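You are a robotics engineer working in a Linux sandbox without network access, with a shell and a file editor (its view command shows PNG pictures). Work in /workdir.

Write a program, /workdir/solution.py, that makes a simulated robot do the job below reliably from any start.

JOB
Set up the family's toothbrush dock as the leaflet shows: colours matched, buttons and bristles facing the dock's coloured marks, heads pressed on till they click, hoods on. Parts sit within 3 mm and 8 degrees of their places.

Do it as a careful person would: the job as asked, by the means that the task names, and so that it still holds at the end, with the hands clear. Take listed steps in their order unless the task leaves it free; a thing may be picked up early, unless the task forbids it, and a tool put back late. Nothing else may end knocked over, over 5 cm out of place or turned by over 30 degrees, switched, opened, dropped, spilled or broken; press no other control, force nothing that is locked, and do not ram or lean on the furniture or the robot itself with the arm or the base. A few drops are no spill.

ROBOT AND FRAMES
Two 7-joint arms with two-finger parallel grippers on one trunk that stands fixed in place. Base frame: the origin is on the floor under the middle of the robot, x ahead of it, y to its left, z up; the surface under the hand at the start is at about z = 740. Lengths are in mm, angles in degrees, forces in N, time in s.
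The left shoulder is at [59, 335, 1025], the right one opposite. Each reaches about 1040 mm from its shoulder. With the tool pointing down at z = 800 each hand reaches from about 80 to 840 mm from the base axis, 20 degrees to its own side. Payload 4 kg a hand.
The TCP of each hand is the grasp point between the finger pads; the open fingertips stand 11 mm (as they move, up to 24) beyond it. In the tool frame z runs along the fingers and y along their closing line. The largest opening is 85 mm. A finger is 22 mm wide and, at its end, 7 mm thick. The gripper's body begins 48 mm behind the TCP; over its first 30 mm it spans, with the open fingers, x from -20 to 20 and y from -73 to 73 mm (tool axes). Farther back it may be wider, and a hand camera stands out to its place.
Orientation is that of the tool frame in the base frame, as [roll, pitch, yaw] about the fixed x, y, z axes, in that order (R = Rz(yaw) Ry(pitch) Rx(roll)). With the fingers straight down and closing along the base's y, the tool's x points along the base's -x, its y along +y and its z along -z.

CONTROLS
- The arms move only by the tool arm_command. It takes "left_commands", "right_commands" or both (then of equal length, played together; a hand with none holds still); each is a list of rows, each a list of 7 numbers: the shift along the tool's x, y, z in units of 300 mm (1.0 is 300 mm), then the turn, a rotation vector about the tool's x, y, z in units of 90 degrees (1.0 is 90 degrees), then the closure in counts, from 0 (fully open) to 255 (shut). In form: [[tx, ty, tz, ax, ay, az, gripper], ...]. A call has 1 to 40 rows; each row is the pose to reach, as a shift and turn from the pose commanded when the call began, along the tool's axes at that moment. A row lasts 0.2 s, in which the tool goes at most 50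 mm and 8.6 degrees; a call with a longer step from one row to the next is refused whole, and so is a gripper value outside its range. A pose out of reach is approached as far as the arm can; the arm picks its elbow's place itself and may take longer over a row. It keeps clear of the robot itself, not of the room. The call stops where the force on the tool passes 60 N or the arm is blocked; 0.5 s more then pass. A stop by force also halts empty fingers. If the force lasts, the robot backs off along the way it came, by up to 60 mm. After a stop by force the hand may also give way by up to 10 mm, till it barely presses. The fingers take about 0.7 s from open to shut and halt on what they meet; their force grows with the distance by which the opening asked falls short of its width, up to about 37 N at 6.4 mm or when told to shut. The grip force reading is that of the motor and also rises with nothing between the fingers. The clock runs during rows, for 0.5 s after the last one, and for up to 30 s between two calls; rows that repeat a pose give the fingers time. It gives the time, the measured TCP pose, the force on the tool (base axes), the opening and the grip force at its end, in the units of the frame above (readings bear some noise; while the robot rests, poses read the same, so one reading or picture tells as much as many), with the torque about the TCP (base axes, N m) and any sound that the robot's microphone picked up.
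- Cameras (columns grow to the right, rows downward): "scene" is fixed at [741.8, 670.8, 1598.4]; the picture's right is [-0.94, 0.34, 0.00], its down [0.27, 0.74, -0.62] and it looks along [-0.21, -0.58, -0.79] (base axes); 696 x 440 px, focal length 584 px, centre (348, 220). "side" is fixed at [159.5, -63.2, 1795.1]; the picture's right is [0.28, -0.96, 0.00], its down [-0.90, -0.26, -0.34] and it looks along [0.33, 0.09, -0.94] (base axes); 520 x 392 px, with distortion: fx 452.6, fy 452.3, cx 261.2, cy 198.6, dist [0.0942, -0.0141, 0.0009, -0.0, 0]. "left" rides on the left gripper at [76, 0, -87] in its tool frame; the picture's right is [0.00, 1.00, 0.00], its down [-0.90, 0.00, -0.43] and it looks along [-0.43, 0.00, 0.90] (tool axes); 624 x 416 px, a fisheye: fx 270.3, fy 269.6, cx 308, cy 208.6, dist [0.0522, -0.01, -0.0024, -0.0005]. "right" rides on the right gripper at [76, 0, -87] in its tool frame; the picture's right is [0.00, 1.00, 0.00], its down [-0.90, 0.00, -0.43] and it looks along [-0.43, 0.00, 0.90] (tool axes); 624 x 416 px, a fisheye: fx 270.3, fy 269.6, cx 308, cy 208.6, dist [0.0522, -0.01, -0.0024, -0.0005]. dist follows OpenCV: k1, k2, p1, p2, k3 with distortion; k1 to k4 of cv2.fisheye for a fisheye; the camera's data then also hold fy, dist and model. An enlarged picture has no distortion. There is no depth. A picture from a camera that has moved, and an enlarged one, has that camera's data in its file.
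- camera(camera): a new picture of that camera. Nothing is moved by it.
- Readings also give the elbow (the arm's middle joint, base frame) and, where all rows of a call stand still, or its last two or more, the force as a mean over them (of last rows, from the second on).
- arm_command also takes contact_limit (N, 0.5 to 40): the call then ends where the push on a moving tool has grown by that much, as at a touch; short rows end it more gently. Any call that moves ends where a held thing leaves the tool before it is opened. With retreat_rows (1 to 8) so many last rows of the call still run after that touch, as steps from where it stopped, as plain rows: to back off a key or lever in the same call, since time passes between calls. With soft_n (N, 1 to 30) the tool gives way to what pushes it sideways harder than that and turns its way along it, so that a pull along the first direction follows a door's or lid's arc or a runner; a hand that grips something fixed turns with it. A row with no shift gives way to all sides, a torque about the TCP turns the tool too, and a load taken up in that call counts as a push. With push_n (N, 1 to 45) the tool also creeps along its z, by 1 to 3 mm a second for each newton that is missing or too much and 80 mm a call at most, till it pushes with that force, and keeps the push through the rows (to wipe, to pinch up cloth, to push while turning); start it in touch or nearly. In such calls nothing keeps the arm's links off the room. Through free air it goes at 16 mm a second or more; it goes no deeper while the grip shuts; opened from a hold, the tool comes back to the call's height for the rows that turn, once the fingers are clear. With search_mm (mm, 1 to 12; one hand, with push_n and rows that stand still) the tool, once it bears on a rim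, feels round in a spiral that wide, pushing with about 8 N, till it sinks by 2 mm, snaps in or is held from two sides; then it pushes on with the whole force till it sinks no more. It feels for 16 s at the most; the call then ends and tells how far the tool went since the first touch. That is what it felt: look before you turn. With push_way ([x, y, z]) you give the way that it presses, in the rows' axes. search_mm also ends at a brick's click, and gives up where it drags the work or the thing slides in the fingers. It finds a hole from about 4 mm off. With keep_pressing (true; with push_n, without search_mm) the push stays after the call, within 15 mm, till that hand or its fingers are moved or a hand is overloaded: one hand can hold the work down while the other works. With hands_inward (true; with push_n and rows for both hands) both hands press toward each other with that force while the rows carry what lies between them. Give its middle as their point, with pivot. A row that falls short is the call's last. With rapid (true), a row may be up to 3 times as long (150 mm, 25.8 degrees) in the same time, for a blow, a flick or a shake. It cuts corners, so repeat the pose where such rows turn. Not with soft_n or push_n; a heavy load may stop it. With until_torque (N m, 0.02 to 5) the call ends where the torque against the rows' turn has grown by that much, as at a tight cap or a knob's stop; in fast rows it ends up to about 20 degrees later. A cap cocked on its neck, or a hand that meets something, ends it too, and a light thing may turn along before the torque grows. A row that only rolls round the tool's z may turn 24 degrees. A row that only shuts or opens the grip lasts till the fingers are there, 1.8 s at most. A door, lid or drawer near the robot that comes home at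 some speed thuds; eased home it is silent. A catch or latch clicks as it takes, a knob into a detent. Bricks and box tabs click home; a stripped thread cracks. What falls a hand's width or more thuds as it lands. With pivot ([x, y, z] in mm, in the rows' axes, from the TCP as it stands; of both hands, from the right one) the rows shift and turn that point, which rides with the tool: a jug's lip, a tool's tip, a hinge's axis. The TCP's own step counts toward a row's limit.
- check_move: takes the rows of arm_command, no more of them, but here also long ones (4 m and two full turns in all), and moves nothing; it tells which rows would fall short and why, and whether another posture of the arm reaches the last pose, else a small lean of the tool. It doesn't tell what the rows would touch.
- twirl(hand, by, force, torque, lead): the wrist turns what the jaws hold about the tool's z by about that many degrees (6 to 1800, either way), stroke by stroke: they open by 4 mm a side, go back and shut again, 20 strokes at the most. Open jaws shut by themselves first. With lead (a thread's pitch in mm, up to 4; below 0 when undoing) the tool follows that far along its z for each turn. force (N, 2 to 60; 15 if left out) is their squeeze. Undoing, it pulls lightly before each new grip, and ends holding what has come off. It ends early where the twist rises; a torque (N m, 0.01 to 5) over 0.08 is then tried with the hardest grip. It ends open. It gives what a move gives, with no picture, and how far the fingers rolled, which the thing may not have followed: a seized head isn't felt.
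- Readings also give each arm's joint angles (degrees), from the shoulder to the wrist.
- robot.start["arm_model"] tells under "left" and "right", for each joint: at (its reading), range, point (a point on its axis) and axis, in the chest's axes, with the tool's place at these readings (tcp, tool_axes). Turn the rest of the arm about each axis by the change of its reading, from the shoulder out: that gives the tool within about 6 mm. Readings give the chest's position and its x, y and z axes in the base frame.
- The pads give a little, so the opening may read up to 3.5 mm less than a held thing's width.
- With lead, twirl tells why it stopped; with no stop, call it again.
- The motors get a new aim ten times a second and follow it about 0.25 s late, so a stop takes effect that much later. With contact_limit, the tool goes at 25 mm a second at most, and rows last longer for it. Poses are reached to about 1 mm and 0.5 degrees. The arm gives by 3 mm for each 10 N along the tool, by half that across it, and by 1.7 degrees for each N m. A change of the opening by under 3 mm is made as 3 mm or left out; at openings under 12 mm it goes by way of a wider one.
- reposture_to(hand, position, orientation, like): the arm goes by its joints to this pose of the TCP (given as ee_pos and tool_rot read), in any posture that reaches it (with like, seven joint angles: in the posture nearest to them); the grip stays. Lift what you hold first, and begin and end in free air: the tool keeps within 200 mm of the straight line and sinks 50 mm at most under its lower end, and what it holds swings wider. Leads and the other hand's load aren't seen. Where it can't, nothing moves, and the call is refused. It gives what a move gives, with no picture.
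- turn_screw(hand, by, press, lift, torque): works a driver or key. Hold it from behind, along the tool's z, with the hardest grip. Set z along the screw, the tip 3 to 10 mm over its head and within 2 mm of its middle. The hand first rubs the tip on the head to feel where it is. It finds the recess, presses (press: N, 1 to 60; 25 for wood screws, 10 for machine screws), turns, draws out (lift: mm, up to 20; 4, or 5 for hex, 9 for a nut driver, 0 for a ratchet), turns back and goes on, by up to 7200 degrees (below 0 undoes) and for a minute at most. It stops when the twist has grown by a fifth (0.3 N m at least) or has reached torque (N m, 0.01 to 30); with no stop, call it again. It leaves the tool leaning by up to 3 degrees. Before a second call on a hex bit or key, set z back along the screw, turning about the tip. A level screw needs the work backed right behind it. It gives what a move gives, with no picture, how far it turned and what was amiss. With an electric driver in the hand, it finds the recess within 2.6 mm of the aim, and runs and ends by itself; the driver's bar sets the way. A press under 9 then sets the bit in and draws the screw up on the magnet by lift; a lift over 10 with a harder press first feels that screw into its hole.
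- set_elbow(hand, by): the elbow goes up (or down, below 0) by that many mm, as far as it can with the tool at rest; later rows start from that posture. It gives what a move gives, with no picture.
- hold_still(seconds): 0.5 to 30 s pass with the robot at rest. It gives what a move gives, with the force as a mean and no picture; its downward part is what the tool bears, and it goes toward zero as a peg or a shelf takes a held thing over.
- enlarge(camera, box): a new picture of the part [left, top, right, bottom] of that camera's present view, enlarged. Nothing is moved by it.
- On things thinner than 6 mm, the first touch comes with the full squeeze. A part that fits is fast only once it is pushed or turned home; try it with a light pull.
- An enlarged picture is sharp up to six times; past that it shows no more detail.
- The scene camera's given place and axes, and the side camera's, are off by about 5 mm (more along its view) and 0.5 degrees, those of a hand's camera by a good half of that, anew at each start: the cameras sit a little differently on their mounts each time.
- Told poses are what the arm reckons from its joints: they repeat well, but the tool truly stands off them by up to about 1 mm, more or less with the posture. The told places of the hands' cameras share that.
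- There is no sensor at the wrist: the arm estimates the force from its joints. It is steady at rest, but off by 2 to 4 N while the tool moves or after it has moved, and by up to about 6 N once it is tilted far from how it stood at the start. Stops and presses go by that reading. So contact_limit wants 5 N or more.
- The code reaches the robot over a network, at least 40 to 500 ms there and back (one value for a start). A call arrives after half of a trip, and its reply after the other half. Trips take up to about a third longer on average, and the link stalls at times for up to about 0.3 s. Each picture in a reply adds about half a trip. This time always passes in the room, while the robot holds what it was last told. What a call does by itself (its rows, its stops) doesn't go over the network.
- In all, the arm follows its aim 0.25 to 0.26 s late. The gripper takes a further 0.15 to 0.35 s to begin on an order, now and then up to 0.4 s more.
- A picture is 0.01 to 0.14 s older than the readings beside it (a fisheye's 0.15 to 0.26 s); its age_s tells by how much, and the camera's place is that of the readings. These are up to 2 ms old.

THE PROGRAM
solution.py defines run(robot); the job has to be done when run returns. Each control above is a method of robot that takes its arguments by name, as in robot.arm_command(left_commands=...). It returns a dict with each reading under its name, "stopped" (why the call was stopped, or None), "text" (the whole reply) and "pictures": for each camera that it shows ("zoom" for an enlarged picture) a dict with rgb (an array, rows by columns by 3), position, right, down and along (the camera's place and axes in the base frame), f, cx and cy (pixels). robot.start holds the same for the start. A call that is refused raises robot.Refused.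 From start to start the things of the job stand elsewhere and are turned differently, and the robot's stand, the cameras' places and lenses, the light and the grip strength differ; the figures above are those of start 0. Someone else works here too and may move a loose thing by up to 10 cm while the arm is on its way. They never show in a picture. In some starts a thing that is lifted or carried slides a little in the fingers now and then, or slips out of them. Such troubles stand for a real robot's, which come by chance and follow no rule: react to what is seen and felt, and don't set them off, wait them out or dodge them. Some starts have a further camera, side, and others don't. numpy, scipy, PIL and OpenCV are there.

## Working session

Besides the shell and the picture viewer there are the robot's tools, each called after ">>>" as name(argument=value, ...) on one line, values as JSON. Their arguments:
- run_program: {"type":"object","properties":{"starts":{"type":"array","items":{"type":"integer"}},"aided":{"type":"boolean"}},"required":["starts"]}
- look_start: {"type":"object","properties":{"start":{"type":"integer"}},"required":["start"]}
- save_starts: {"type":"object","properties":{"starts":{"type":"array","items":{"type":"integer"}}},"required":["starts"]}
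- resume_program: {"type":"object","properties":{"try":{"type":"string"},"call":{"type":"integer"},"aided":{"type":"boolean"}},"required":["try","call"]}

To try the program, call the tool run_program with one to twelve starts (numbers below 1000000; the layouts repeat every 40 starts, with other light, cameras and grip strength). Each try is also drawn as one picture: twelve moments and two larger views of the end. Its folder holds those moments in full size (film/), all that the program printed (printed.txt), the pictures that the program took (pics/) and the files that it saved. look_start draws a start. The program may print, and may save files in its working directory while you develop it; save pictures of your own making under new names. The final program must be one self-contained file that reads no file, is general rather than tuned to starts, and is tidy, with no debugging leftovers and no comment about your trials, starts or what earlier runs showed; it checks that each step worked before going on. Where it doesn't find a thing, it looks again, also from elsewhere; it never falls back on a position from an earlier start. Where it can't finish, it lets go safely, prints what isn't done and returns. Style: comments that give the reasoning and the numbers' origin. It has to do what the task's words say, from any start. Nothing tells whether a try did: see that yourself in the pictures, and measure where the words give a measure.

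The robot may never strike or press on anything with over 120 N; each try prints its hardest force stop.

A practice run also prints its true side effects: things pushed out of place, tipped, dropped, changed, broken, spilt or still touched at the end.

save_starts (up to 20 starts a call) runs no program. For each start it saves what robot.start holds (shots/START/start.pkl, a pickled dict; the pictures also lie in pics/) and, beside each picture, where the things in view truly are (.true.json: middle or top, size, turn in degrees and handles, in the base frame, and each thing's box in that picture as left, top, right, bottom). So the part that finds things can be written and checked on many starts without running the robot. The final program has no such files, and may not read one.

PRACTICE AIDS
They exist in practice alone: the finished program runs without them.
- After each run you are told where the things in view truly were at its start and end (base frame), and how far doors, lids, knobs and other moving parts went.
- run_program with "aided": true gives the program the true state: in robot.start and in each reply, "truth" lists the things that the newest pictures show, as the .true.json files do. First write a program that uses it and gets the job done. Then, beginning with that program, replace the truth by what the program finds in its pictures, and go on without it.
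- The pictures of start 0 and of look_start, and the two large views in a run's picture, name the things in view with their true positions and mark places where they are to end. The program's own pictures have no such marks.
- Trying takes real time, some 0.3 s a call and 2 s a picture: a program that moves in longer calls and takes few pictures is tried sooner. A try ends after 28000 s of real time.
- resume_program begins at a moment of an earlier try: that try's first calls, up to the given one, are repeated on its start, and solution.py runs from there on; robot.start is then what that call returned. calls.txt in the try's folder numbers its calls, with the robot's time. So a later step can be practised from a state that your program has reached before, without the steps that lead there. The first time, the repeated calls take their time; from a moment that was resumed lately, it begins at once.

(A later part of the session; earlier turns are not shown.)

>>> run_program(starts=[14,15,16,17,18,19], aided=true)

```text
start 14: the program ran to its end; ended at 1173 s after 636 calls; force stops 0; side effects: none; picture: runs/025_start14/film.png
truly, at the start (base frame, mm): toothbrush dock middle [647.0, -23.0, 757.0], turned 18.0 degrees; rinsing beaker middle [551.0, -354.0, 780.0], turned 108.0 degrees; teal toothbrush handle middle [664.0, 261.0, 825.0], turned -46.0 degrees; teal collar ring middle [383.0, 121.0, 744.0], turned 81.0 degrees; bristle hood middle [306.0, -396.0, 754.0], turned -15.0 degrees; pink toothbrush handle middle [356.0, 246.0, 825.0], turned -158.0 degrees; pink collar ring middle [425.0, 2.0, 744.0], turned 103.0 degrees; bristle hood middle [545.0, -171.0, 754.0], turned -47.0 degrees; yellow toothbrush handle middle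 [674.0, 149.0, 825.0], turned -68.0 degrees; yellow collar ring middle [368.0, 13.0, 744.0], turned -78.0 degrees; bristle hood middle [616.0, -214.0, 754.0], turned -164.0 degrees; red toothbrush handle middle [532.0, 119.0, 825.0], turned -87.0 degrees; red collar ring middle [416.0, -213.0, 744.0], turned 115.0 degrees; bristle hood middle [571.0, -453.0, 754.0], turned -147.0 degrees; toothbrush head middle [419.0, -302.0, 793.0], turned -101.0 degrees; toothbrush head middle [409.0, -352.0, 793.0], turned -101.0 degrees
truly, at the end (base frame, mm): toothbrush dock middle [647.0, -23.0, 757.0], turned 18.0 degrees; rinsing beaker middle [760.0, 13.0, 802.0], turned -145.0 degrees; teal toothbrush handle middle [519.0, -64.0, 833.0], turned 17.0 degrees; teal collar ring middle [519.0, -64.0, 893.0], turned 101.0 degrees; bristle hood middle [577.0, -50.0, 961.0], turned -162.0 degrees; pink toothbrush handle middle [576.0, -46.0, 833.0], turned 18.0 degrees; pink collar ring middle [576.0, -45.0, 893.0], turned -75.0 degrees; bristle hood middle [521.0, -69.0, 961.0], turned 17.0 degrees; yellow toothbrush handle middle [633.0, -27.0, 833.0], turned 17.0 degrees; yellow collar ring middle [633.0, -27.0, 893.0], turned 178.0 degrees; bristle hood middle [635.0, -32.0, 961.0], turned -164.0 degrees; red toothbrush handle middle [690.0, -9.0, 833.0], turned 18.0 degrees; red collar ring middle [691.0, -10.0, 893.0], turned -151.0 degrees; bristle hood middle [692.0, -14.0, 961.0], turned -162.0 degrees; toothbrush head middle [577.0, -48.0, 935.0], turned 17.0 degrees; toothbrush head middle [520.0, -67.0, 935.0], turned 18.0 degrees
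Setback: the hood isn't where it was.
The dock is set up.

start 15: the program ran to its end; ended at 1148 s after 633 calls; force stops 0; side effects: none; picture: runs/025_start15/film.png
truly, at the start (base frame, mm): toothbrush dock middle [639.0, 136.0, 757.0], turned -94.0 degrees; rinsing beaker middle [681.0, -111.0, 780.0], turned 47.0 degrees; teal toothbrush handle middle [626.0, 489.0, 825.0], turned -50.0 degrees; teal collar ring middle [454.0, 66.0, 744.0], turned 110.0 degrees; bristle hood middle [378.0, 281.0, 754.0], turned 27.0 degrees; pink toothbrush handle middle [427.0, 388.0, 825.0], turned -150.0 degrees; pink collar ring middle [355.0, 14.0, 744.0], turned 39.0 degrees; bristle hood middle [488.0, 173.0, 754.0], turned -127.0 degrees; yellow toothbrush handle middle [518.0, 331.0, 825.0], turned -7.0 degrees; yellow collar ring middle [553.0, 51.0, 744.0], turned -162.0 degrees; bristle hood middle [523.0, 241.0, 754.0], turned 144.0 degrees; red toothbrush handle middle [432.0, 268.0, 825.0], turned -98.0 degrees; red collar ring middle [406.0, 206.0, 744.0], turned -148.0 degrees; bristle hood middle [392.0, -107.0, 754.0], turned -114.0 degrees; toothbrush head middle [563.0, -137.0, 793.0], turned -115.0 degrees; toothbrush head middle [542.0, -183.0, 793.0], turned -115.0 degrees
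truly, at the end (base frame, mm): toothbrush dock middle [639.0, 136.0, 757.0], turned -94.0 degrees; rinsing beaker middle [631.0, 17.0, 802.0], turned -17.0 degrees; teal toothbrush handle middle [648.0, 271.0, 833.0], turned -94.0 degrees; teal collar ring middle [648.0, 271.0, 893.0], turned 18.0 degrees; bristle hood middle [643.0, 271.0, 961.0], turned -93.0 degrees; pink toothbrush handle middle [645.0, 210.0, 833.0], turned -96.0 degrees; pink collar ring middle [644.0, 210.0, 893.0], turned -53.0 degrees; bristle hood middle [640.0, 209.0, 961.0], turned 87.0 degrees; yellow toothbrush handle middle [640.0, 150.0, 833.0], turned -93.0 degrees; yellow collar ring middle [641.0, 150.0, 893.0], turned -119.0 degrees; bristle hood middle [636.0, 151.0, 961.0], turned 88.0 degrees; red toothbrush handle middle [637.0, 90.0, 833.0], turned -94.0 degrees; red collar ring middle [637.0, 90.0, 893.0], turned -144.0 degrees; bristle hood middle [632.0, 90.0, 961.0], turned -94.0 degrees; toothbrush head middle [642.0, 210.0, 935.0], turned -93.0 degrees; toothbrush head middle [634.0, 90.0, 935.0], turned -94.0 degrees
Setback: the red collar ring isn't where it was.
The dock is set up.

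start 16: the program ran to its end; ended at 1088 s after 604 calls; force stops 0; side effects: none; picture: runs/025_start16/film.png
truly, at the start (base frame, mm): toothbrush dock middle [540.0, 102.0, 757.0], turned -89.0 degrees; rinsing beaker middle [642.0, 149.0, 780.0], turned 134.0 degrees; teal toothbrush handle middle [678.0, 483.0, 825.0], turned -54.0 degrees; teal collar ring middle [389.0, 210.0, 744.0], turned -157.0 degrees; bristle hood middle [380.0, 363.0, 754.0], turned -94.0 degrees; pink toothbrush handle middle [358.0, 457.0, 825.0], turned -139.0 degrees; pink collar ring middle [405.0, 87.0, 744.0], turned 72.0 degrees; bristle hood middle [373.0, 169.0, 754.0], turned -98.0 degrees; yellow toothbrush handle middle [535.0, 425.0, 825.0], turned -39.0 degrees; yellow collar ring middle [424.0, 172.0, 744.0], turned 82.0 degrees; bristle hood middle [424.0, 42.0, 754.0], turned -155.0 degrees; red toothbrush handle middle [478.0, 428.0, 825.0], turned -106.0 degrees; red collar ring middle [575.0, 307.0, 744.0], turned -111.0 degrees; bristle hood middle [387.0, -343.0, 754.0], turned -86.0 degrees; toothbrush head middle [428.0, -70.0, 793.0], turned -116.0 degrees; toothbrush head middle [407.0, -115.0, 793.0], turned -116.0 degrees
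truly, at the end (base frame, mm): toothbrush dock middle [540.0, 102.0, 757.0], turned -89.0 degrees; rinsing beaker middle [542.0, -16.0, 802.0], turned 105.0 degrees; teal toothbrush handle middle [536.0, 236.0, 833.0], turned -89.0 degrees; teal collar ring middle [536.0, 236.0, 893.0], turned -140.0 degrees; bristle hood middle [534.0, 177.0, 961.0], turned -86.0 degrees; pink toothbrush handle middle [538.0, 177.0, 833.0], turned -88.0 degrees; pink collar ring middle [539.0, 177.0, 893.0], turned 73.0 degrees; bristle hood middle [536.0, 116.0, 961.0], turned 92.0 degrees; yellow toothbrush handle middle [540.0, 117.0, 833.0], turned -89.0 degrees; yellow collar ring middle [540.0, 117.0, 893.0], turned 83.0 degrees; bristle hood middle [537.0, 57.0, 961.0], turned 92.0 degrees; red toothbrush handle middle [541.0, 57.0, 833.0], turned -88.0 degrees; red collar ring middle [541.0, 57.0, 893.0], turned 159.0 degrees; bristle hood middle [531.0, 237.0, 961.0], turned -90.0 degrees; toothbrush head middle [538.0, 57.0, 935.0], turned -88.0 degrees; toothbrush head middle [537.0, 117.0, 935.0], turned -88.0 degrees
The dock is set up.

start 17: the program ran to its end; ended at 1483 s after 693 calls; force stops 0; side effects: none; picture: runs/025_start17/film.png
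truly, at the start (base frame, mm): toothbrush dock middle [523.0, 147.0, 757.0], turned 31.0 degrees; rinsing beaker middle [551.0, -27.0, 780.0], turned -36.0 degrees; teal toothbrush handle middle [687.0, 393.0, 825.0], turned -76.0 degrees; teal collar ring middle [593.0, 460.0, 744.0], turned -5.0 degrees; bristle hood middle [344.0, -128.0, 754.0], turned 5.0 degrees; pink toothbrush handle middle [345.0, 450.0, 825.0], turned -120.0 degrees; pink collar ring middle [415.0, -20.0, 744.0], turned -118.0 degrees; bristle hood middle [534.0, -168.0, 754.0], turned -80.0 degrees; yellow toothbrush handle middle [585.0, 372.0, 825.0], turned -24.0 degrees; yellow collar ring middle [587.0, 312.0, 744.0], turned -73.0 degrees; bristle hood middle [318.0, 106.0, 754.0], turned 63.0 degrees; red toothbrush handle middle [434.0, 347.0, 825.0], turned -69.0 degrees; red collar ring middle [492.0, 415.0, 744.0], turned 7.0 degrees; bristle hood middle [313.0, -175.0, 754.0], turned 100.0 degrees; toothbrush head middle [403.0, -111.0, 793.0], turned -79.0 degrees; toothbrush head middle [412.0, -160.0, 793.0], turned -79.0 degrees
truly, at the end (base frame, mm): toothbrush dock middle [523.0, 147.0, 757.0], turned 31.0 degrees; rinsing beaker middle [625.0, 207.0, 802.0], turned -7.0 degrees; teal toothbrush handle middle [407.0, 78.0, 833.0], turned 27.0 degrees; teal collar ring middle [408.0, 79.0, 893.0], turned 153.0 degrees; bristle hood middle [513.0, 135.0, 961.0], turned -151.0 degrees; pink toothbrush handle middle [459.0, 109.0, 833.0], turned 28.0 degrees; pink collar ring middle [459.0, 108.0, 893.0], turned -73.0 degrees; bristle hood middle [565.0, 166.0, 961.0], turned 31.0 degrees; yellow toothbrush handle middle [511.0, 139.0, 833.0], turned 30.0 degrees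; yellow collar ring middle [511.0, 139.0, 893.0], turned -38.0 degrees; bristle hood middle [461.0, 104.0, 961.0], turned 27.0 degrees; red toothbrush handle middle [562.0, 170.0, 833.0], turned 30.0 degrees; red collar ring middle [562.0, 170.0, 893.0], turned 137.0 degrees; bristle hood middle [410.0, 75.0, 961.0], turned -150.0 degrees; toothbrush head middle [564.0, 167.0, 935.0], turned 35.0 degrees; toothbrush head middle [512.0, 137.0, 935.0], turned 30.0 degrees
Setback: the yellow collar ring isn't where it was.
Setback: the head slipped out of the fingers.
The dock is set up.

start 18: the program ran to its end; ended at 1057 s after 598 calls; force stops 0; side effects: none; picture: runs/025_start18/film.png
truly, at the start (base frame, mm): toothbrush dock middle [704.0, 45.0, 757.0], turned 92.0 degrees; rinsing beaker middle [708.0, -300.0, 780.0], turned 171.0 degrees; teal toothbrush handle middle [631.0, 399.0, 825.0], turned -86.0 degrees; teal collar ring middle [485.0, 351.0, 744.0], turned 123.0 degrees; bristle hood middle [618.0, -192.0, 754.0], turned 28.0 degrees; pink toothbrush handle middle [578.0, 401.0, 825.0], turned -139.0 degrees; pink collar ring middle [610.0, 324.0, 744.0], turned -178.0 degrees; bristle hood middle [527.0, 161.0, 754.0], turned 124.0 degrees; yellow toothbrush handle middle [680.0, 311.0, 825.0], turned -27.0 degrees; yellow collar ring middle [751.0, 468.0, 744.0], turned -13.0 degrees; bristle hood middle [474.0, -119.0, 754.0], turned 45.0 degrees; red toothbrush handle middle [616.0, 245.0, 825.0], turned -135.0 degrees; red collar ring middle [545.0, 10.0, 744.0], turned -138.0 degrees; bristle hood middle [561.0, 62.0, 754.0], turned 64.0 degrees; toothbrush head middle [469.0, -187.0, 793.0], turned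 -77.0 degrees; toothbrush head middle [481.0, -236.0, 793.0], turned -77.0 degrees
truly, at the end (base frame, mm): toothbrush dock middle [704.0, 45.0, 757.0], turned 92.0 degrees; rinsing beaker middle [701.0, 163.0, 802.0], turned 157.0 degrees; teal toothbrush handle middle [708.0, -90.0, 833.0], turned 91.0 degrees; teal collar ring middle [708.0, -90.0, 893.0], turned 18.0 degrees; bristle hood middle [711.0, -30.0, 961.0], turned 91.0 degrees; pink toothbrush handle middle [707.0, -30.0, 833.0], turned 91.0 degrees; pink collar ring middle [706.0, -29.0, 893.0], turned 95.0 degrees; bristle hood middle [708.0, 90.0, 961.0], turned 91.0 degrees; yellow toothbrush handle middle [705.0, 31.0, 833.0], turned 91.0 degrees; yellow collar ring middle [705.0, 31.0, 893.0], turned -87.0 degrees; bristle hood middle [713.0, -90.0, 961.0], turned 92.0 degrees; red toothbrush handle middle [704.0, 90.0, 833.0], turned 91.0 degrees; red collar ring middle [704.0, 90.0, 893.0], turned 148.0 degrees; bristle hood middle [710.0, 31.0, 961.0], turned 90.0 degrees; toothbrush head middle [706.0, 90.0, 935.0], turned 91.0 degrees; toothbrush head middle [711.0, -90.0, 935.0], turned 92.0 degrees
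The dock is set up.

start 19: the program ran to its end; ended at 6119 s after 5111 calls; force stops 0; side effects: none; picture: runs/025_start19/film.png
truly, at the start (base frame, mm): toothbrush dock middle [805.0, 35.0, 757.0], turned -176.0 degrees; rinsing beaker middle [667.0, -112.0, 780.0], turned -32.0 degrees; teal toothbrush handle middle [676.0, 416.0, 825.0], turned -56.0 degrees; teal collar ring middle [636.0, -278.0, 744.0], turned -4.0 degrees; bristle hood middle [587.0, -319.0, 754.0], turned -14.0 degrees; pink toothbrush handle middle [475.0, 313.0, 825.0], turned -155.0 degrees; pink collar ring middle [581.0, 30.0, 744.0], turned -19.0 degrees; bristle hood middle [512.0, -127.0, 754.0], turned -142.0 degrees; yellow toothbrush handle middle [591.0, 170.0, 825.0], turned -27.0 degrees; yellow collar ring middle [700.0, 290.0, 744.0], turned -79.0 degrees; bristle hood middle [591.0, -248.0, 754.0], turned 162.0 degrees; red toothbrush handle middle [716.0, 161.0, 825.0], turned -67.0 degrees; red collar ring middle [474.0, 246.0, 744.0], turned -30.0 degrees; bristle hood middle [814.0, -232.0, 754.0], turned 144.0 degrees; toothbrush head middle [753.0, -216.0, 793.0], turned -104.0 degrees; toothbrush head middle [742.0, -265.0, 793.0], turned -104.0 degrees
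truly, at the end (base frame, mm): toothbrush dock middle [805.0, 35.0, 757.0], turned -176.0 degrees; rinsing beaker middle [686.0, 27.0, 802.0], turned -73.0 degrees; teal toothbrush handle middle [940.0, 44.0, 833.0], turned -176.0 degrees; teal collar ring middle [940.0, 44.0, 893.0], turned 28.0 degrees; bristle hood middle [587.0, -319.0, 754.0], turned -14.0 degrees; pink toothbrush handle middle [880.0, 40.0, 834.0], turned -176.0 degrees; pink collar ring middle [880.0, 39.0, 893.0], turned 45.0 degrees; bristle hood middle [512.0, -127.0, 754.0], turned -142.0 degrees; yellow toothbrush handle middle [819.0, 36.0, 833.0], turned -176.0 degrees; yellow collar ring middle [820.0, 37.0, 893.0], turned -151.0 degrees; bristle hood middle [591.0, -248.0, 754.0], turned 162.0 degrees; red toothbrush handle middle [760.0, 32.0, 833.0], turned -176.0 degrees; red collar ring middle [759.0, 31.0, 893.0], turned -120.0 degrees; bristle hood middle [814.0, -232.0, 754.0], turned 144.0 degrees; toothbrush head middle [550.0, -8.0, 748.0], turned -150.0 degrees; toothbrush head middle [759.0, 35.0, 935.0], turned -175.0 degrees
Setback: the head has shifted too far in the fingers.
Setback: the head has shifted too far in the fingers.
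Setback: the head has shifted too far in the fingers.
Setback: the head isn't where it was.
Not done: pink's head, teal's hood, pink's hood, yellow's hood, red's hood.
```

```bash
cd /workdir && ./sm 025_start19 025_start17 2>&1 | head -80; cat lg; wc -l runs/025_start19/log.txt
```

```text
== 025_start19
 SETDOWN (620 -153 740 y-45 l0) #216
!! the head has shifted too far in the fingers #387
 SETDOWN (778.7 -100 740.2 y163.6 l1.5) #387
 SETDOWN (551 -9 740 y-150 l0) #482
!! the head has shifted too far in the fingers #509
 SETDOWN (620 -154.2 740.2 y178.6 l1.9) #509
!! the head has shifted too far in the fingers #537
 SETDOWN (620 -151.1 740.4 y179.8 l2.9) #537
!! the head isn't where it was #548
 suspects [(0.9, [656, -170, 740]), (0.31, [735, -289, 756]), (0.3, [775, -230, 756]), (0.18, [771, -241, 756])]
 FOUND head (624 -175.2 748 y9.2 l94.4)
 SETDOWN (532.5 23 747 y-60 l90) #577
 SETDOWN (532.5 23 747 y-60 l90) #605
 SETDOWN (532.5 23 747 y-60 l90) #633
 SETDOWN (532.5 23 747 y-60 l90) #661
 SETDOWN (532.5 23 747 y-60 l90) #689
 SETDOWN (532.5 23 747 y-60 l90) #717
 SETDOWN (532.5 23 747 y-60 l90) #745
 SETDOWN (532.5 23 747 y-60 l90) #773
 SETDOWN (532.5 23 747 y-60 l90) #801
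 SETDOWN (532.5 23 747 y-60 l90) #829
 SETDOWN (532.5 23 747 y-60 l90) #857
 SETDOWN (532.5 23 747 y-60 l90) #885
 SETDOWN (532.5 23 747 y-60 l90) #913
 SETDOWN (532.5 23 747 y-60 l90) #940
 SETDOWN (532.5 23 747 y-60 l90) #970
 SETDOWN (532.5 23 747 y-60 l90) #998
 SETDOWN (532.5 23 747 y-60 l90) #1028
 SETDOWN (532.5 23 747 y-60 l90) #1056
 SETDOWN (532.5 23 747 y-60 l90) #1084
 SETDOWN (532.5 23 747 y-60 l90) #1112
 SETDOWN (532.5 23 747 y-60 l90) #1140
 SETDOWN (532.5 23 747 y-60 l90) #1168
 SETDOWN (532.5 23 747 y-60 l90) #1196
 SETDOWN (532.5 23 747 y-60 l90) #1224
 SETDOWN (532.5 23 747 y-60 l90) #1252
 SETDOWN (532.5 23 747 y-60 l90) #1280
 SETDOWN (532.5 23 747 y-60 l90) #1308
 SETDOWN (532.5 23 747 y-60 l90) #1338
 SETDOWN (532.5 23 747 y-60 l90) #1366
 SETDOWN (532.5 23 747 y-60 l90) #1394
 SETDOWN (532.5 23 747 y-60 l90) #1424
 SETDOWN (532.5 23 747 y-60 l90) #1452
 SETDOWN (532.5 23 747 y-60 l90) #1482
 SETDOWN (532.5 23 747 y-60 l90) #1510
 SETDOWN (532.5 23 747 y-60 l90) #1538
 SETDOWN (532.5 23 747 y-60 l90) #1566
 SETDOWN (532.5 23 747 y-60 l90) #1596
 SETDOWN (532.5 23 747 y-60 l90) #1623
 SETDOWN (532.5 23 747 y-60 l90) #1653
 SETDOWN (532.5 23 747 y-60 l90) #1681
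 SETDOWN (532.5 23 747 y-60 l90) #1709
 SETDOWN (532.5 23 747 y-60 l90) #1737
 SETDOWN (532.5 23 747 y-60 l90) #1765
 SETDOWN (532.5 23 747 y-60 l90) #1795
 SETDOWN (532.5 23 747 y-60 l90) #1823
 SETDOWN (532.5 23 747 y-60 l90) #1851
 SETDOWN (532.5 23 747 y-60 l90) #1881
 SETDOWN (532.5 23 747 y-60 l90) #1909
 SETDOWN (532.5 23 747 y-60 l90) #1937
 SETDOWN (532.5 23 747 y-60 l90) #1964
 SETDOWN (532.5 23 747 y-60 l90) #1994
 SETDOWN (532.5 23 747 y-60 l90) #2022
 SETDOWN (532.5 23 747 y-60 l90) #2052
 SETDOWN (532.5 23 747 y-60 l90) #2080
 SETDOWN (532.5 23 747 y-60 l90) #2108
 SETDOWN (532.5 23 747 y-60 l90) #2138
 SETDOWN (532.5 23 747 y-60 l90) #2166
 SETDOWN (532.5 23 747 y-60 l90) #2194
 SETDOWN (532.5 23 747 y-60 l90) #2222
 SETDOWN (532.5 23 747 y-60 l90) #2252
 SETDOWN (532.5 23 747 y-60 l90) #2282
 SETDOWN (532.5 23 747 y-60 l90) #2310
 SETDOWN (532.5 23 747 y-60 l90) #2340
 SETDOWN (532.5 23 747 y-60 l90) #2368
 SETDOWN (532.5 23 747 y-60 l90) #2396
 SETDOWN (532.5 23 747 y-60 l90) #2426
 SETDOWN (532.5 23 747 y-60 l90) #2454
 SETDOWN (532.5 23 747 y-60 l90) #2484
#!/bin/bash
# lg RUN [from-pattern] [n] : brief log
f=$(ls -d /workdir/runs/$1* | head -1)/log.txt
if [ -z "$2" ]; then grep -E "^(FILL|FIND|!!|END|Trace|[A-Za-z]*Error)|FOUND|SETDOWN|HEARD|STOP.*left the" $f | grep -v "^FILL" | cut -c1-150
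else sed -n "/$2/,\$p" $f | head -${3:-40} | cut -c1-${4:-175}; fi
5769 runs/025_start19/log.txt
```

View /workdir/runs/025_start19/film.png

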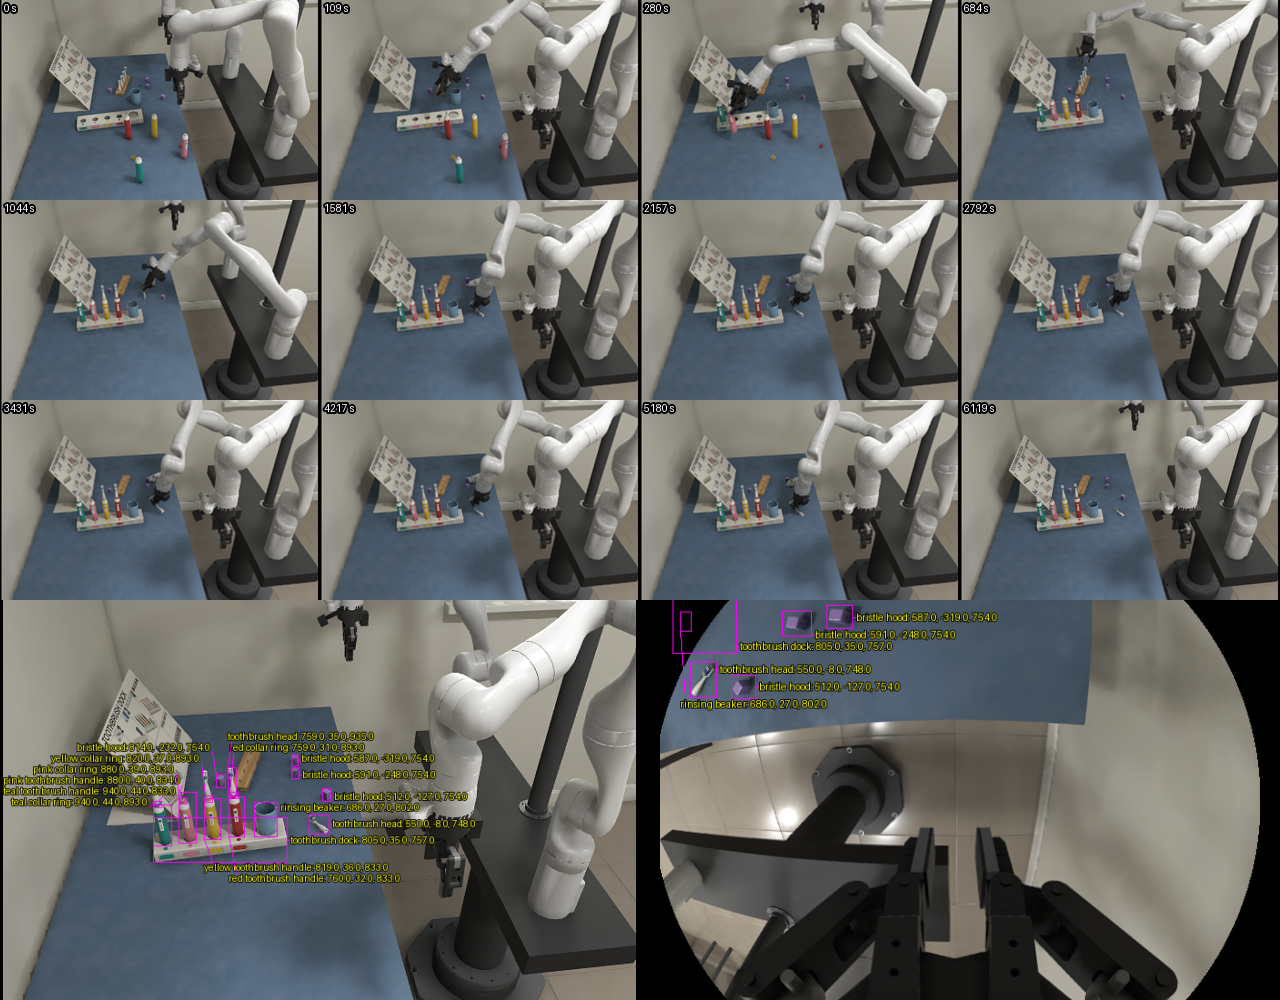

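```bash
cd /workdir && cat dev/src/60_job.py
```

```text
# ---------------------------------------------------------------------------------------------
# Getting about and knowing where things are
# ---------------------------------------------------------------------------------------------

# (x, y, z, tilt) of the left hand for the survey; together with the right's they cover the table.
SURVEY_POSES = ((450, 390, 1060, 10), (420, 110, 1060, 10), (640, 110, 1090, 28), (640, 390, 1090, 28))
ON_TABLE = (3, 3, 0.6, 0.1, 0.1, 8)  # the spread of a standing thing's pose
FALLEN = (3, 3, 1, 5, 2, 5)  # and of a lying one's, with x along it
IN_SOCKET = (1.2, 1.2, 0.8, 0.6, 0.6, 3)  # and of a brush's in the dock
SEEN = 0.55  # the least support at which a fit counts as having found its thing


class Workplace:
    def __init__(self, robot):
        self.robot = robot
        self.arms = [Arm(robot, "right"), Arm(robot, "left")]
        self.room = Room()
        self.parts = []
        self.dock = self.rack = self.leaflet = None
        self.colours = {}  # socket x: colour

    # ----- moving ------------------------------------------------------------------------------

    @staticmethod
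    def bulk(arm):
        """Points all over the hand and its load, in the tool frame."""
        points = hand_points(round(max(arm.opening, arm.asked_opening)))
        return np.vstack([points, apply(arm.held, arm.load.points)]) if arm.load else points

    def route(self, arm, *stops, margin=22, without=()):
        """A load is carried low, so that it wouldn't fall far."""
        return [T for start, end in zip([arm.aim, *stops], stops) for T in self.room.route(
            arm, start, end, self.bulk(arm), margin, [arm.load, *without], low=bool(arm.load))]

    def park(self, arm):
        if gap(arm.pose, arm.park)[0] > 10:
            arm.go(self.route(arm, arm.park))
            arm.raise_elbow()

    def make_way(self, arm):
        self.park(next(other for other in self.arms if other is not arm))

    def travel(self, arm, *stops, **options):
        self.make_way(arm)
        path = self.route(arm, *stops, **options)
        distance, angle = gap(arm.pose, path[-1])
        if (distance > 70 or angle > 15) and not arm.can_follow(path):
            arm.raise_elbow()
            path = self.route(arm, stops[-1], **options)
            if not arm.can_follow(path):
                arm.shunned.append(stops[-1])
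                raise Setback(f"the {arm.side} hand can't get there")
        # A load goes at 90 mm a second. Faster than some 150, a handle that came down would topple.
        arm.go(path, step=18 if arm.load else 45)

    def look_from(self, arms, points, cameras, attitudes=None):
        """Brings the camera that can do it best to one of the (price, place) pairs."""
        for _ in range(4):
            # The arm that is at work already is preferred.
            found = [(cost + (gap(arm.pose, arm.park)[0] < 10), T, arm) for arm in arms
                     for cost, T in itertools.islice(self.room.vantages(arm, points, cameras, attitudes), 1)]
            if not found:
                break
            _, T, arm = min(found, key=lambda entry: entry[0])
            arm.asked_opening = 85
            with contextlib.suppress(Setback):
                self.travel(arm, T)
                return arm
        raise Setback("no place to look from")

    def circle_round(self, place, height):
        """Brings a camera to three sides of a place in turn, and yields its arm each time."""
        for side in 180, 60, -60:
            wish = place + spin([0, 0, side]) @ (110, 0, height)
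            cameras = [(np.linalg.norm(step) / 30, wish + step)
                       for step in grid_of((-100, -50, 0, 50), (-60, 0, 60), (0, 50, 100, 150))]
            with contextlib.suppress(Setback):
                yield self.look_from(self.arms, circle(35, place, 4), cameras)

    def blockers(self, T, without):
        return [(body.shape, body.pose) for body in self.room.bodies
                if body not in without and not body.lost and gap(body.pose, T)[0] < 260]

    # ----- the first look round ----------------------------------------------------------------

    def survey(self):
        views = []
        for arm in self.arms:
            mine, arm.asked_opening = [], 85
            for x, y, z, tilt in SURVEY_POSES:
                with contextlib.suppress(Setback):
                    self.travel(arm, pose((x, y * arm.sign, z), tool_axes(0, tilt)))
                mine.append(arm.look())
            # Most of what lies ahead of the robot is bare table.
            middle = np.array(grid_of(range(380, 700, 10), range(-400, 400, 10), [TABLE_Z]))
            arm.eye.table_tint = np.median(np.vstack([
                tint_of(sample(view.smooth(1), at)[sample(view.open_pixels(), at) > 0.99])
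                for view, at in ((view, view.pixels(middle)) for view in mine)]), axis=0)
            views += mine
        return views

    def calibrate(self, arm, doubt):
        """Finds how the camera really sits, and where the dock is, which is known within `doubt`."""
        middle = apply(self.dock.pose, [(-50, 0, 34), (50, 0, 34)])
        cameras = [(np.linalg.norm(step) / 120, middle.mean(axis=0) + step) for step in
                   grid_of(range(-300, 101, 50), range(-250, 251, 50), (290, 340))]
        views = []
        for azimuths, tilts in (((-90, -75, -60), (0, 15)), ((-15, 0, 15), (40, 50)),
                                ((60, 75, 90), (0, 15)), ((135, 150, -135, -150), (-10, 0, 10))):
            attitudes = list(itertools.product(arm.sign * np.array(azimuths), tilts))
            with contextlib.suppress(Setback):
                self.look_from([arm], middle, cameras, attitudes)
                views.append(arm.zoom(apply(self.dock.pose, [(-165, 0, 34), (165, 0, 34)]), 15))
        found = solve_mount(self.dock.pose, doubt, views)
        if found is None:
            raise Setback("the dock isn't where the survey put it")
        self.dock.pose, arm.eye.mount = upright((*found[0][:2, 3], TABLE_Z), yaw_of(found[0])), found[1]
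        return views

    def read_marks(self, views):
        """Gives each socket the colour of the dot before it."""
        tints = []
        for x in SOCKETS_X:
            dot = apply(self.dock.pose, circle(3, (x, -28, 34), 8))
            tints.append(np.median([tint_of(sample(view.smooth(1), at)) - view.eye.table_tint for view in views
                                    for at in view.pixels(dot) if view.covers(at)], axis=0))
        order = min(itertools.permutations(COLOURS),
                    key=lambda names: np.linalg.norm(np.array(tints) - [TINTS[n] for n in names], axis=1).sum())
        self.colours = dict(zip(SOCKETS_X, order))

    def take_stock(self):
        views = self.survey()
        survey = Survey(views)
        found = survey.slab("white", 34, 165, 40), survey.slab("wood", 16, 100, 23), survey.leaflet()
        if any(T is None for T in found):
            raise Setback("the dock, the rack of heads or the leaflet isn't in sight")
        self.dock, self.rack, self.leaflet = map(Body, ("dock", "rack", "leaflet"), (DOCK, RACK, LEAFLET), found)
        self.room.set_table(survey.table())
        self.list_parts(survey)
        # The nearer arm sees the dock from more sides; the other can then do with a single view.
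        arms = sorted(self.arms, key=lambda arm: np.linalg.norm(arm.shoulder - self.dock.pose[:3, 3]))
        self.read_marks([view for arm, doubt in zip(arms, (8, 1)) for view in self.calibrate(arm, doubt)])
        # Now that the cameras are known, the same pictures tell more exactly where things are.
        self.list_parts(Survey(views))
        self.shift(self.rack, search(RACK, turned(self.rack.pose, (-2, 0, 2)), views, 8))
        for part in self.parts:
            if not part.lost and part.kind is not HEADS:
                guesses = turned(part.pose, np.arange(0, 90, 15) if part.kind is HOODS else [0])
                part.pose = search(part.shape, guesses, views, 18 if part.kind is HANDLES else 6)

    def list_parts(self, survey):
        free = self.room.table & ~footprint(self.dock.pose, 168, 43) & ~footprint(self.rack.pose, 103, 26)
        free &= ~footprint(self.leaflet.pose @ pose((0, 100, 0)), 216, 105)
        self.parts = [Part(HEADS, None, self.rack.pose @ pose((x, 0, 16))) for x in PEGS_X]

        def add(kind, colours, places):
            for colour, T in itertools.zip_longest(colours, places):
                self.parts.append(Part(kind, colour, upright((550, 0, TABLE_Z)) if T is None else T))
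                self.parts[-1].lost = T is None
                free[near(self.parts[-1].pose, 20)] &= T is None

        for kind in HANDLES, RINGS:
            for names in ("teal",), ("yellow",), ("red", "pink"):
                found = survey.posts(names[0], len(names), free) if kind is HANDLES \
                    else survey.spots(names[0], 6, 9, len(names), free)
                add(kind, names, sorted(found, key=lambda T: survey.lightness(T, 40 if kind is HANDLES else 6)))
        add(HOODS, [None] * 4, survey.spots("purple", 16, 11, 4, free))
        add(BEAKERS, [None], survey.cups(1, free))
        self.room.bodies = [self.dock, self.leaflet, self.rack, *self.parts]

    def shift(self, holder, T):
        """Gives the dock or the rack a new pose, and takes along what stands on it."""
        for part in self.parts:
            if not part.lost and holder.bears(part) and all(arm.load is not part for arm in self.arms):
                part.pose = T @ inverse(holder.pose) @ part.pose
        holder.pose, holder.lost = T, False

    # ----- a close look ------------------------------------------------------------------------

    @staticmethod
    def fit_at_rest(part, guess, views, blockers):
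        stand_in = copy.copy(part)
        stand_in.pose = guess
        if stand_in.lying:
            return fit(part.shape, guess, views, FALLEN, blockers, frame=upright(stand_in.middle, stand_in.heading))
        return fit(part.shape, guess, views, ON_TABLE, blockers)

    def measure(self, part, views, reach):
        """Fits a loose part to the views and stores its pose. Returns how far it was off."""
        kind, blockers = part.kind, self.blockers(part.pose, [part, self.rack])
        turns = [0]
        if reach > 5 and part.lying:
            turns = np.arange(-12, 13, 3)
        elif reach > 5 and kind.faces:
            turns = np.arange(0, 180, 10) if kind is HOODS else (-20, -10, 0, 10, 20, 160, 170, 180, 190, 200)
        guesses = [search(part.shape, turned(part.pose, turns, part.middle), views[-1:], reach, blockers)]
        if reach > 5 and kind is HOODS and not part.lying:
            guesses = turned(guesses[0], (0, 90))  # its sides differ by 3 mm only
        result = likeliest(self.fit_at_rest(part, guess, views, blockers) for guess in guesses)
        if result.support < SEEN:
            part.lose(part.pose)
            raise Setback(f"the {part} isn't where it was")
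        was = part.pose
        part.pose = upright(result.pose[:3, 3], yaw_of(result.pose if kind.faces else was)) \
            if part.standing else result.pose
        # Which end of a hood is open shows surely only when it stands on one of them.
        if reach > 5 and kind is HOODS and not part.lying \
                and looks_hollow(views[-1], upright(part.middle, part.heading)) == part.standing:
            part.pose = turned(part.pose, [180], part.middle, part.pose[:3, 0])[0]
        return gap(part.pose, was)

    def look_aslant(self, points, side):
        """Brings a camera to look down at the points at about 45 degrees, from that bearing if it can."""
        cameras = [((turn / 30) ** 2 + abs(out - 150) / 60, points[-1] + spin([0, 0, side + turn]) @ (out, 0, up))
                   for turn, out, up in grid_of((-50, -25, 0, 25, 50), (110, 150, 190), (150, 200))]
        return self.look_from(self.arms, points, cameras)

    def read_button(self, handle):
        """Looks at the handle from one side after another till its panel is seen about face on."""
        side = yaw_of(handle.pose) - 90 if handle.yaw_known else 180.0
        aimed = handle.yaw_known
        for _ in range(7):
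            view = self.look_aslant(on_axis(handle.pose, 60, 169), side).zoom(on_axis(handle.pose, 0, 169), 25)
            self.measure(handle, [view], 16)
            blockers = self.blockers(handle.pose, [handle])
            turn = panel_yaw(handle.colour, handle.pose, view, blockers)
            if turn is not None:
                result = fit(handle.shape + PANEL, turned(handle.pose, [turn])[0], [view], ON_TABLE, blockers)
                handle.pose = upright(result.pose[:3, 3], yaw_of(result.pose))
            askew = abs(wrap(bearing_of(view.pose[:3, 3] - handle.pose[:3, 3]) - yaw_of(handle.pose) + 90))
            # Where no camera gets round far enough to see the panel, the yaw that it was aimed by stands.
            if (aimed and askew > 45) if turn is None else askew < (65 if aimed else 30):
                handle.yaw_known = True
                return
            aimed = turn is not None
            side = yaw_of(handle.pose) - 90 if aimed else side + 110
        raise Setback(f"the button of the {handle} wasn't seen")

    # ----- finding what has been moved or has fallen -------------------------------------------

    def review(self, views):
        """Notes as lost all that the wide views should show and don't."""
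        for body in self.dock, self.rack, *self.parts:
            if body.lost or body.paint not in TINTS or getattr(body, "socket", None) is not None:
                continue
            points = apply(body.pose, body.points[::len(body.points) // 150 + 1])
            blockers = self.blockers(body.pose, [body]) + [(LEAFLET, self.leaflet.pose)]
            shares = [view.paint_at(body.paint, points, blockers) for view in views]
            shares = [share for share in shares if share is not None]
            if shares and max(shares) < 0.25:
                if isinstance(body, Part):
                    body.lose(body.pose)
                body.lost = True

    def find(self, body):
        """Looks round where the thing was last seen, and failing that over the whole table."""
        for everywhere in False, True:
            views = self.survey() if everywhere else [
                arm.look() for arm in self.circle_round(np.array([*body.pose[:2, 3], TABLE_Z]), 300)]
            if not views:
                continue
            if not isinstance(body, Part):
                if self.find_holder(body, views):
                    return
                continue
            self.review(views)
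            if self.rack.lost or self.dock.lost:
                return
            # The dock is as white as a head, and the beaker has no paint to go by.
            holders = {HEADS: [self.rack], BEAKERS: []}.get(body.kind, [self.dock, self.rack])
            known = [(other.shape, other.pose) for other in self.room.bodies if not other.lost and other not in holders]
< truncated lines 272-591 >
...elf.stack(x):
                below.checked = False
            raise Setback(f"the {part} won't go on")
        part.needs_press = kind is HEADS and not (clicked or arm.press(CLICK_FORCE))
        self.let_go(arm, seat)
        part.socket, part.checked, part.doubts = x, False, 0

    def comes_off(self, arm, x):
        """Backs off after a miss. If the brush comes along, the load was on it after all."""
        rise = 17 * UP  # less than a socket's depth
        arm.go([shifted(arm.aim, rise)], step=8)
        if not self.stack(x):
            return True
        shape, base = self.as_one(self.stack(x))
        view = arm.zoom(on_axis(base, 100, 170), 25)
        blockers = self.blockers(base, [arm.load, *self.stack(x)]) + [(arm.load.shape, arm.pose @ arm.held)]
        stayed, came = (fit(shape, search(shape, [T], [view], 3, blockers), [view], IN_SOCKET, blockers)
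                        for T in (base, shifted(base, rise)))
        if likeliest([stayed, came]) is stayed or came.support < SEEN:
            return True
        arm.feel([shifted(arm.aim, -rise)])
        return False

    def set_down(self, arm, goal):
        """Sets the load down on the table."""
        part = arm.load
        self.travel(arm, shifted(goal, 30 * UP) @ inverse(arm.held))
        seen = self.measure_load(arm)
        tool = goal @ inverse(arm.held)
        tool = shifted(tool, max(lift(self.room.ground(0, [part]), tool, hand_points(round(arm.opening))), 0) * UP)
        if seen:
            arm.go([shifted(tool, 10 * UP)])
        arm.feel([shifted(tool, -2 * UP)], step=2)
        arm.check_load()
        self.let_go(arm, part.rested(goal[:3, :3], np.array([*on_axis(goal, part.kind.height / 2)[0, :2], TABLE_Z])))

    def free_hand(self, arm):
        """Sets a load down nearby, the way up that it is nearest to, and as level as the hand allows."""
        part, lean = arm.load, wrap(attitude(arm.pose)[1] - upright_tilt(arm.held))
        pick = Plan(0, arm, part, (0, 0, arm.opening), 0, arm.opening, arm.held, None)
        spots = self.room.free_spots(part, [arm.pose[:2, 3]]) + self.room.free_spots(part)
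        plans = next(filter(None, (self.room.layings([pick], spots, 90 * round(lean / 90) + np.unique([-off, off]))
                                   for off in range(0, 46, 5))), None)
        if not plans:
            raise Setback(f"no place to set the {part} down")
        self.set_down(arm, min(plans, key=lambda plan: plan.cost + np.dot(
            gap(plan.goal @ inverse(arm.held), arm.pose), (0.01, 0.02))).goal)

    # ----- making sure -------------------------------------------------------------------------

    def see_on_seat(self, part):
        """Measures a part that has been let go. Returns how far it stands proud, or None if it isn't there."""
        kind, stack = part.kind, self.stack(part.socket)
        below = stack[:stack.index(part)]
        points = on_axis(part.pose, -25 * bool(below), kind.height)
        front, view = yaw_of(self.dock.pose) - 90, None
        for side in sorted((front - 25, front + 25, front + 155, front - 155), key=lambda side: abs(wrap(side - 180))):
            try:
                view = self.look_aslant(points, side).zoom(points, 30)
            except Setback:
                continue
            seat = self.seat_of(kind, part.socket)
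            if below:  # it goes by the brush, which has some play in its socket
                shape, base = self.as_one(below)
                blockers = self.blockers(base, below)
                seen = fit(shape, search(shape, [base], [view], 4, blockers), [view], IN_SOCKET, blockers)
                seat = pose((seen.pose @ on_brush(kind))[:3, 3], seat[:3, :3])
            blockers, play = self.blockers(seat, [part]), 0.3 if below else 2
            turns = turned(seat, np.arange(-48, 49, 6) if kind.faces else [0])
            guesses = (search(part.shape, turns, [view], 2 * play, blockers),
                       search(part.shape, [shifted(seat, 10 * UP)], [view], 12, blockers, plane=UP[None]))
            home, proud = (fit(part.shape, T, [view], (play, play, 1, 1, 1, 4), blockers) for T in guesses)
            result = proud if proud.evidence > 1.15 * home.evidence else home
            if result.support > SEEN:
                part.pose = upright(result.pose[:3, 3], yaw_of(result.pose if kind.faces else part.pose))
                return result.pose[2, 3] - seat[2, 3]
        if view is None:
            raise Setback(f"no place to look at the {part} from")
        return None

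    def check(self, part):
        """Looks whether a part that has been let go sits right, and sees to it if it doesn't."""
        x, kind, stack = part.socket, part.kind, self.stack(part.socket)
        part.doubts += 1
        proud = self.see_on_seat(part)
        if proud is None:
            was = self.dock.pose
            self.find(self.dock)
            if gap(was, self.dock.pose)[0] > 3:
                return
            for other in stack:
                other.checked = False
            for other in stack[stack.index(part):]:
                other.lose(other.pose)
            raise Setback(f"the {part} isn't in its place any more")
        if kind is HANDLES:
            try:
                self.read_button(part)
            finally:  # it has just been seen there, so one poor picture doesn't make it lost
                part.lost, part.socket = False, x
        off = inverse(self.seat_of(kind, x)) @ part.pose
        # Heights read 1 mm too great, give or take 0.6. A part that is down is centred by its seat.
        if proud > 3.3 or np.hypot(*off[:2, 3]) > 5 or part.needs_press:
            if kind in (HEADS, HOODS):  # drawing these off could pull the whole brush out
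                self.press_on_top(part)
            elif stack[-1] is part:
                part.socket = None
            raise Setback(f"the {part} didn't sit right")
        twist = wrap(yaw_of(off), kind.period) if kind.period else 0
        brush = [other for other in stack if other.kind in (HANDLES, HEADS)]
        if part in brush:  # once clicked together they turn as one, so they share their error
            twist = np.mean([wrap(yaw_of(other.pose) - yaw_of(self.dock.pose)) for other in brush])
        if abs(twist) > (6 if self.looked_over else kind.twist) + self.turns[part]:
            self.turns[part] += 1
            self.turn_in_place(part, -twist)
        else:
            part.checked, part.doubts = True, 0

    def turn_in_place(self, part, angle):
        """Grips a part that sits in its seat and turns it about the brush's axis."""
        stack = self.stack(part.socket)
        pivot, cost = on_axis(stack[0].pose, 160)[0], self.room.pose_costs(stack[:stack.index(part) + 1])
        plan = self.feasible(self.room.plans(self.room.picks(self.arms, part, cost),
                                             turned(part.pose, [angle], pivot)[0], 360, cost))
        if not plan:
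            raise Setback(f"the {part} is out of the fingers' reach")
        plan.arm.asked_opening = plan.opening
        self.travel(plan.arm, shifted(self.over(plan), 15 * UP))
        self.reach_for(plan)
        self.close_on(plan)
        plan.arm.feel(turned(plan.arm.aim, (angle / 2, angle), pivot))
        for other in stack if part.kind is not HOODS else ():
            other.pose = turned(other.pose, [angle], pivot)[0]
        self.let_go(plan.arm, plan.goal)

    def press_on_top(self, part):
        """Pushes a head or a hood home with the shut fingertips, whose seam crosses its width."""
        top, cost = on_axis(part.pose, part.kind.height)[0], self.room.pose_costs(self.stack(part.socket))
        ways = []
        for arm, turn, tilt in itertools.product(self.arms, (90, 270), (-10, 0, 10, 20)):
            axes = tool_axes(yaw_of(part.pose) + turn, tilt)
            T = pose(top - fingertip_z(0) * axes[:, 2], axes)
            ways.append((cost(arm, T, 0, 30) + (tilt / 12) ** 2, arm, T))
        _, arm, T = min(ways, key=lambda way: way[0])
        arm.asked_opening = 0
        self.travel(arm, shifted(T, 14 * UP), margin=6)
        if not arm.feel([shifted(T, -4 * UP)]).get("heard"):
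            arm.press(CLICK_FORCE + 4 if part.kind is HEADS else 10)
        arm.move([shifted(arm.aim, 30 * UP)], step=12)
        part.needs_press, part.pose = False, self.seat_of(part.kind, part.socket)

    # ----- the steps ---------------------------------------------------------------------------

    def feasible(self, plans):
        """The first of the plans that the arm itself finds in reach all along."""
        refused = []
        for plan in plans:
            arm, part, tool = plan.arm, plan.part, plan.tool
            end = plan.goal @ inverse(plan.held)
            if len(refused) == 12:
                break
            if any(arm is other and gap(tool, T)[1] + gap(end, E)[1] < 35 and gap(end, E)[0] < 60
                   for other, T, E in refused):
                continue
            hand = hand_points(round(plan.opening))
            loaded = np.vstack([hand, apply(plan.held, part.points)])
            self.make_way(arm)
            with contextlib.suppress(Setback):
                if arm.can_follow(self.room.route(arm, arm.aim, tool, hand)[::2] + [tool]
                                  + self.room.route(arm, tool, end, loaded, without=[part], low=True)):
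                    return plan
            refused.append((arm, tool, end))
        return None

    def shunt(self, parts, onward):
        """Moves one of the parts to where it stands free, or at least a step nearer to that."""
        for part in parts:
            choices = [self.room.relays(self.arms, part, [0], onward)] if part.standing \
                else self.room.rightings(self.arms, part)
            plan = next(filter(None, map(self.feasible, choices)), None)
            if plan:
                if self.take(plan):
                    self.set_down(plan.arm, plan.goal)
                return
        part = min(parts, key=lambda part: self.setbacks[part])
        self.setbacks[part] += 1
        self.fetch(part, apply(part.pose, part.points))

    def fill(self, kind, x):
        """One go at getting a part of this kind into its place at socket x."""
        colour = self.colours[x] if kind in (HANDLES, RINGS) else None
        parts = [part for part in self.parts if part.kind is kind and part.colour == colour and part.socket is None]
        if parts[0].standing and not parts[0].yaw_known:
            self.read_button(parts[0])
        goal, stack = self.seat_of(kind, x), self.stack(x)
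        picks = cheapest_first(pick for part in parts if part.standing for pick in self.room.picks(self.arms, part))
        onward = functools.partial(self.room.plans, goal=goal, period=kind.period,
                                   cost=self.room.pose_costs(stack + (parts if len(parts) == 1 else [])))
        plan = self.feasible([plan for plan in onward(picks) if plan.cost < 9])
        if not plan:
            return self.shunt(parts, onward)
        try:
            if self.take(plan):
                self.put(plan.arm, x, plan.goal)
        finally:
            part = plan.part
            if part.lost and np.linalg.norm((part.pose - goal)[:2, 3]) < 10:  # it may have dropped into place
                part.lost, part.pose, part.socket, part.checked = False, plan.goal, x, False

    def undone(self):
        """The (kind, socket) pairs that are still to be filled, in the leaflet's order."""
        # The far end first: a hand that leans in from the robot's side then passes over less.
        sockets = sorted(SOCKETS_X, key=lambda x: -min(
            np.linalg.norm(self.seat_of(HANDLES, x)[:2, 3] - arm.shoulder[:2]) for arm in self.arms))
        return [(kind, x) for kind in STEPS for x in ([WELL_X] if kind is BEAKERS else sockets)
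                if not any(part.kind is kind for part in self.stack(x))]

    def advance(self):
        """Does what is most pressing. Returns False when nothing is left to do."""
        lost = [body for body in self.room.bodies if body.lost]
        unchecked = [part for x in (WELL_X, *SOCKETS_X) for part in self.stack(x)
                     if not part.checked and part.doubts < 4]
        if not self.colours:
            self.take_stock()
        elif any(arm.load for arm in self.arms):
            self.free_hand(next(arm for arm in self.arms if arm.load))
        elif unchecked and not self.dock.lost:
            self.check(unchecked[0])
        elif lost:
            self.find(min(lost, key=lambda body: (isinstance(body, Part), -body.corners[:, 2].max())))
        elif self.undone():
            # Within a step, a socket that gives trouble waits till the others have made room.
            step = [task for task in self.undone() if task[0] is self.undone()[0][0]]
            kind, x = min(step, key=lambda task: self.setbacks[task])
            try:
                self.fill(kind, x)
            except Setback:
                self.setbacks[kind, x] += 1
                raise
        elif not self.looked_over:
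            self.looked_over = True
            for x in WELL_X, *SOCKETS_X:
                self.stack(x)[0].checked = self.stack(x)[-1].checked = False
        else:
            return False
        return True

    def work(self):
        for _ in range(200):  # some 50 goes do it when all is well
            try:
                if not self.advance():
                    break
            # A picture that shows nothing of use may also leave the arithmetic with nothing to go on.
            except (Setback, self.robot.Refused, ValueError, IndexError, cv2.error) as trouble:
                print(f"Setback: {trouble}.")
                self.setbacks[str(trouble)] += 1
                if self.setbacks[str(trouble)] > 5:
                    break

    def withdraw(self):
        """Sets down whatever is still held and takes the hands clear."""
        for arm in sorted(self.arms, key=lambda arm: arm.load is None):
            for _ in range(3):
                with contextlib.suppress(Setback, self.robot.Refused):
                    if arm.load:
                        self.free_hand(arm)
                    self.park(arm)

    def report(self):
        if not self.colours:
            print("Not done: nothing has been set up.")
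            return
        missing = [f"{self.colours.get(x, 'dock')}'s {kind.name}" for kind, x in self.undone()]
        doubtful = [str(part) for part in self.parts if part.socket is not None and not part.checked]
        if missing:
            print("Not done: " + ", ".join(missing) + ".")
        if doubtful:
            print("Placed, but not seen to sit right: " + ", ".join(doubtful) + ".")
        if not missing and not doubtful:
            print("The dock is set up.")


def run(robot):
    job = Job(robot)
    job.work()
    job.withdraw()
    job.report()
```

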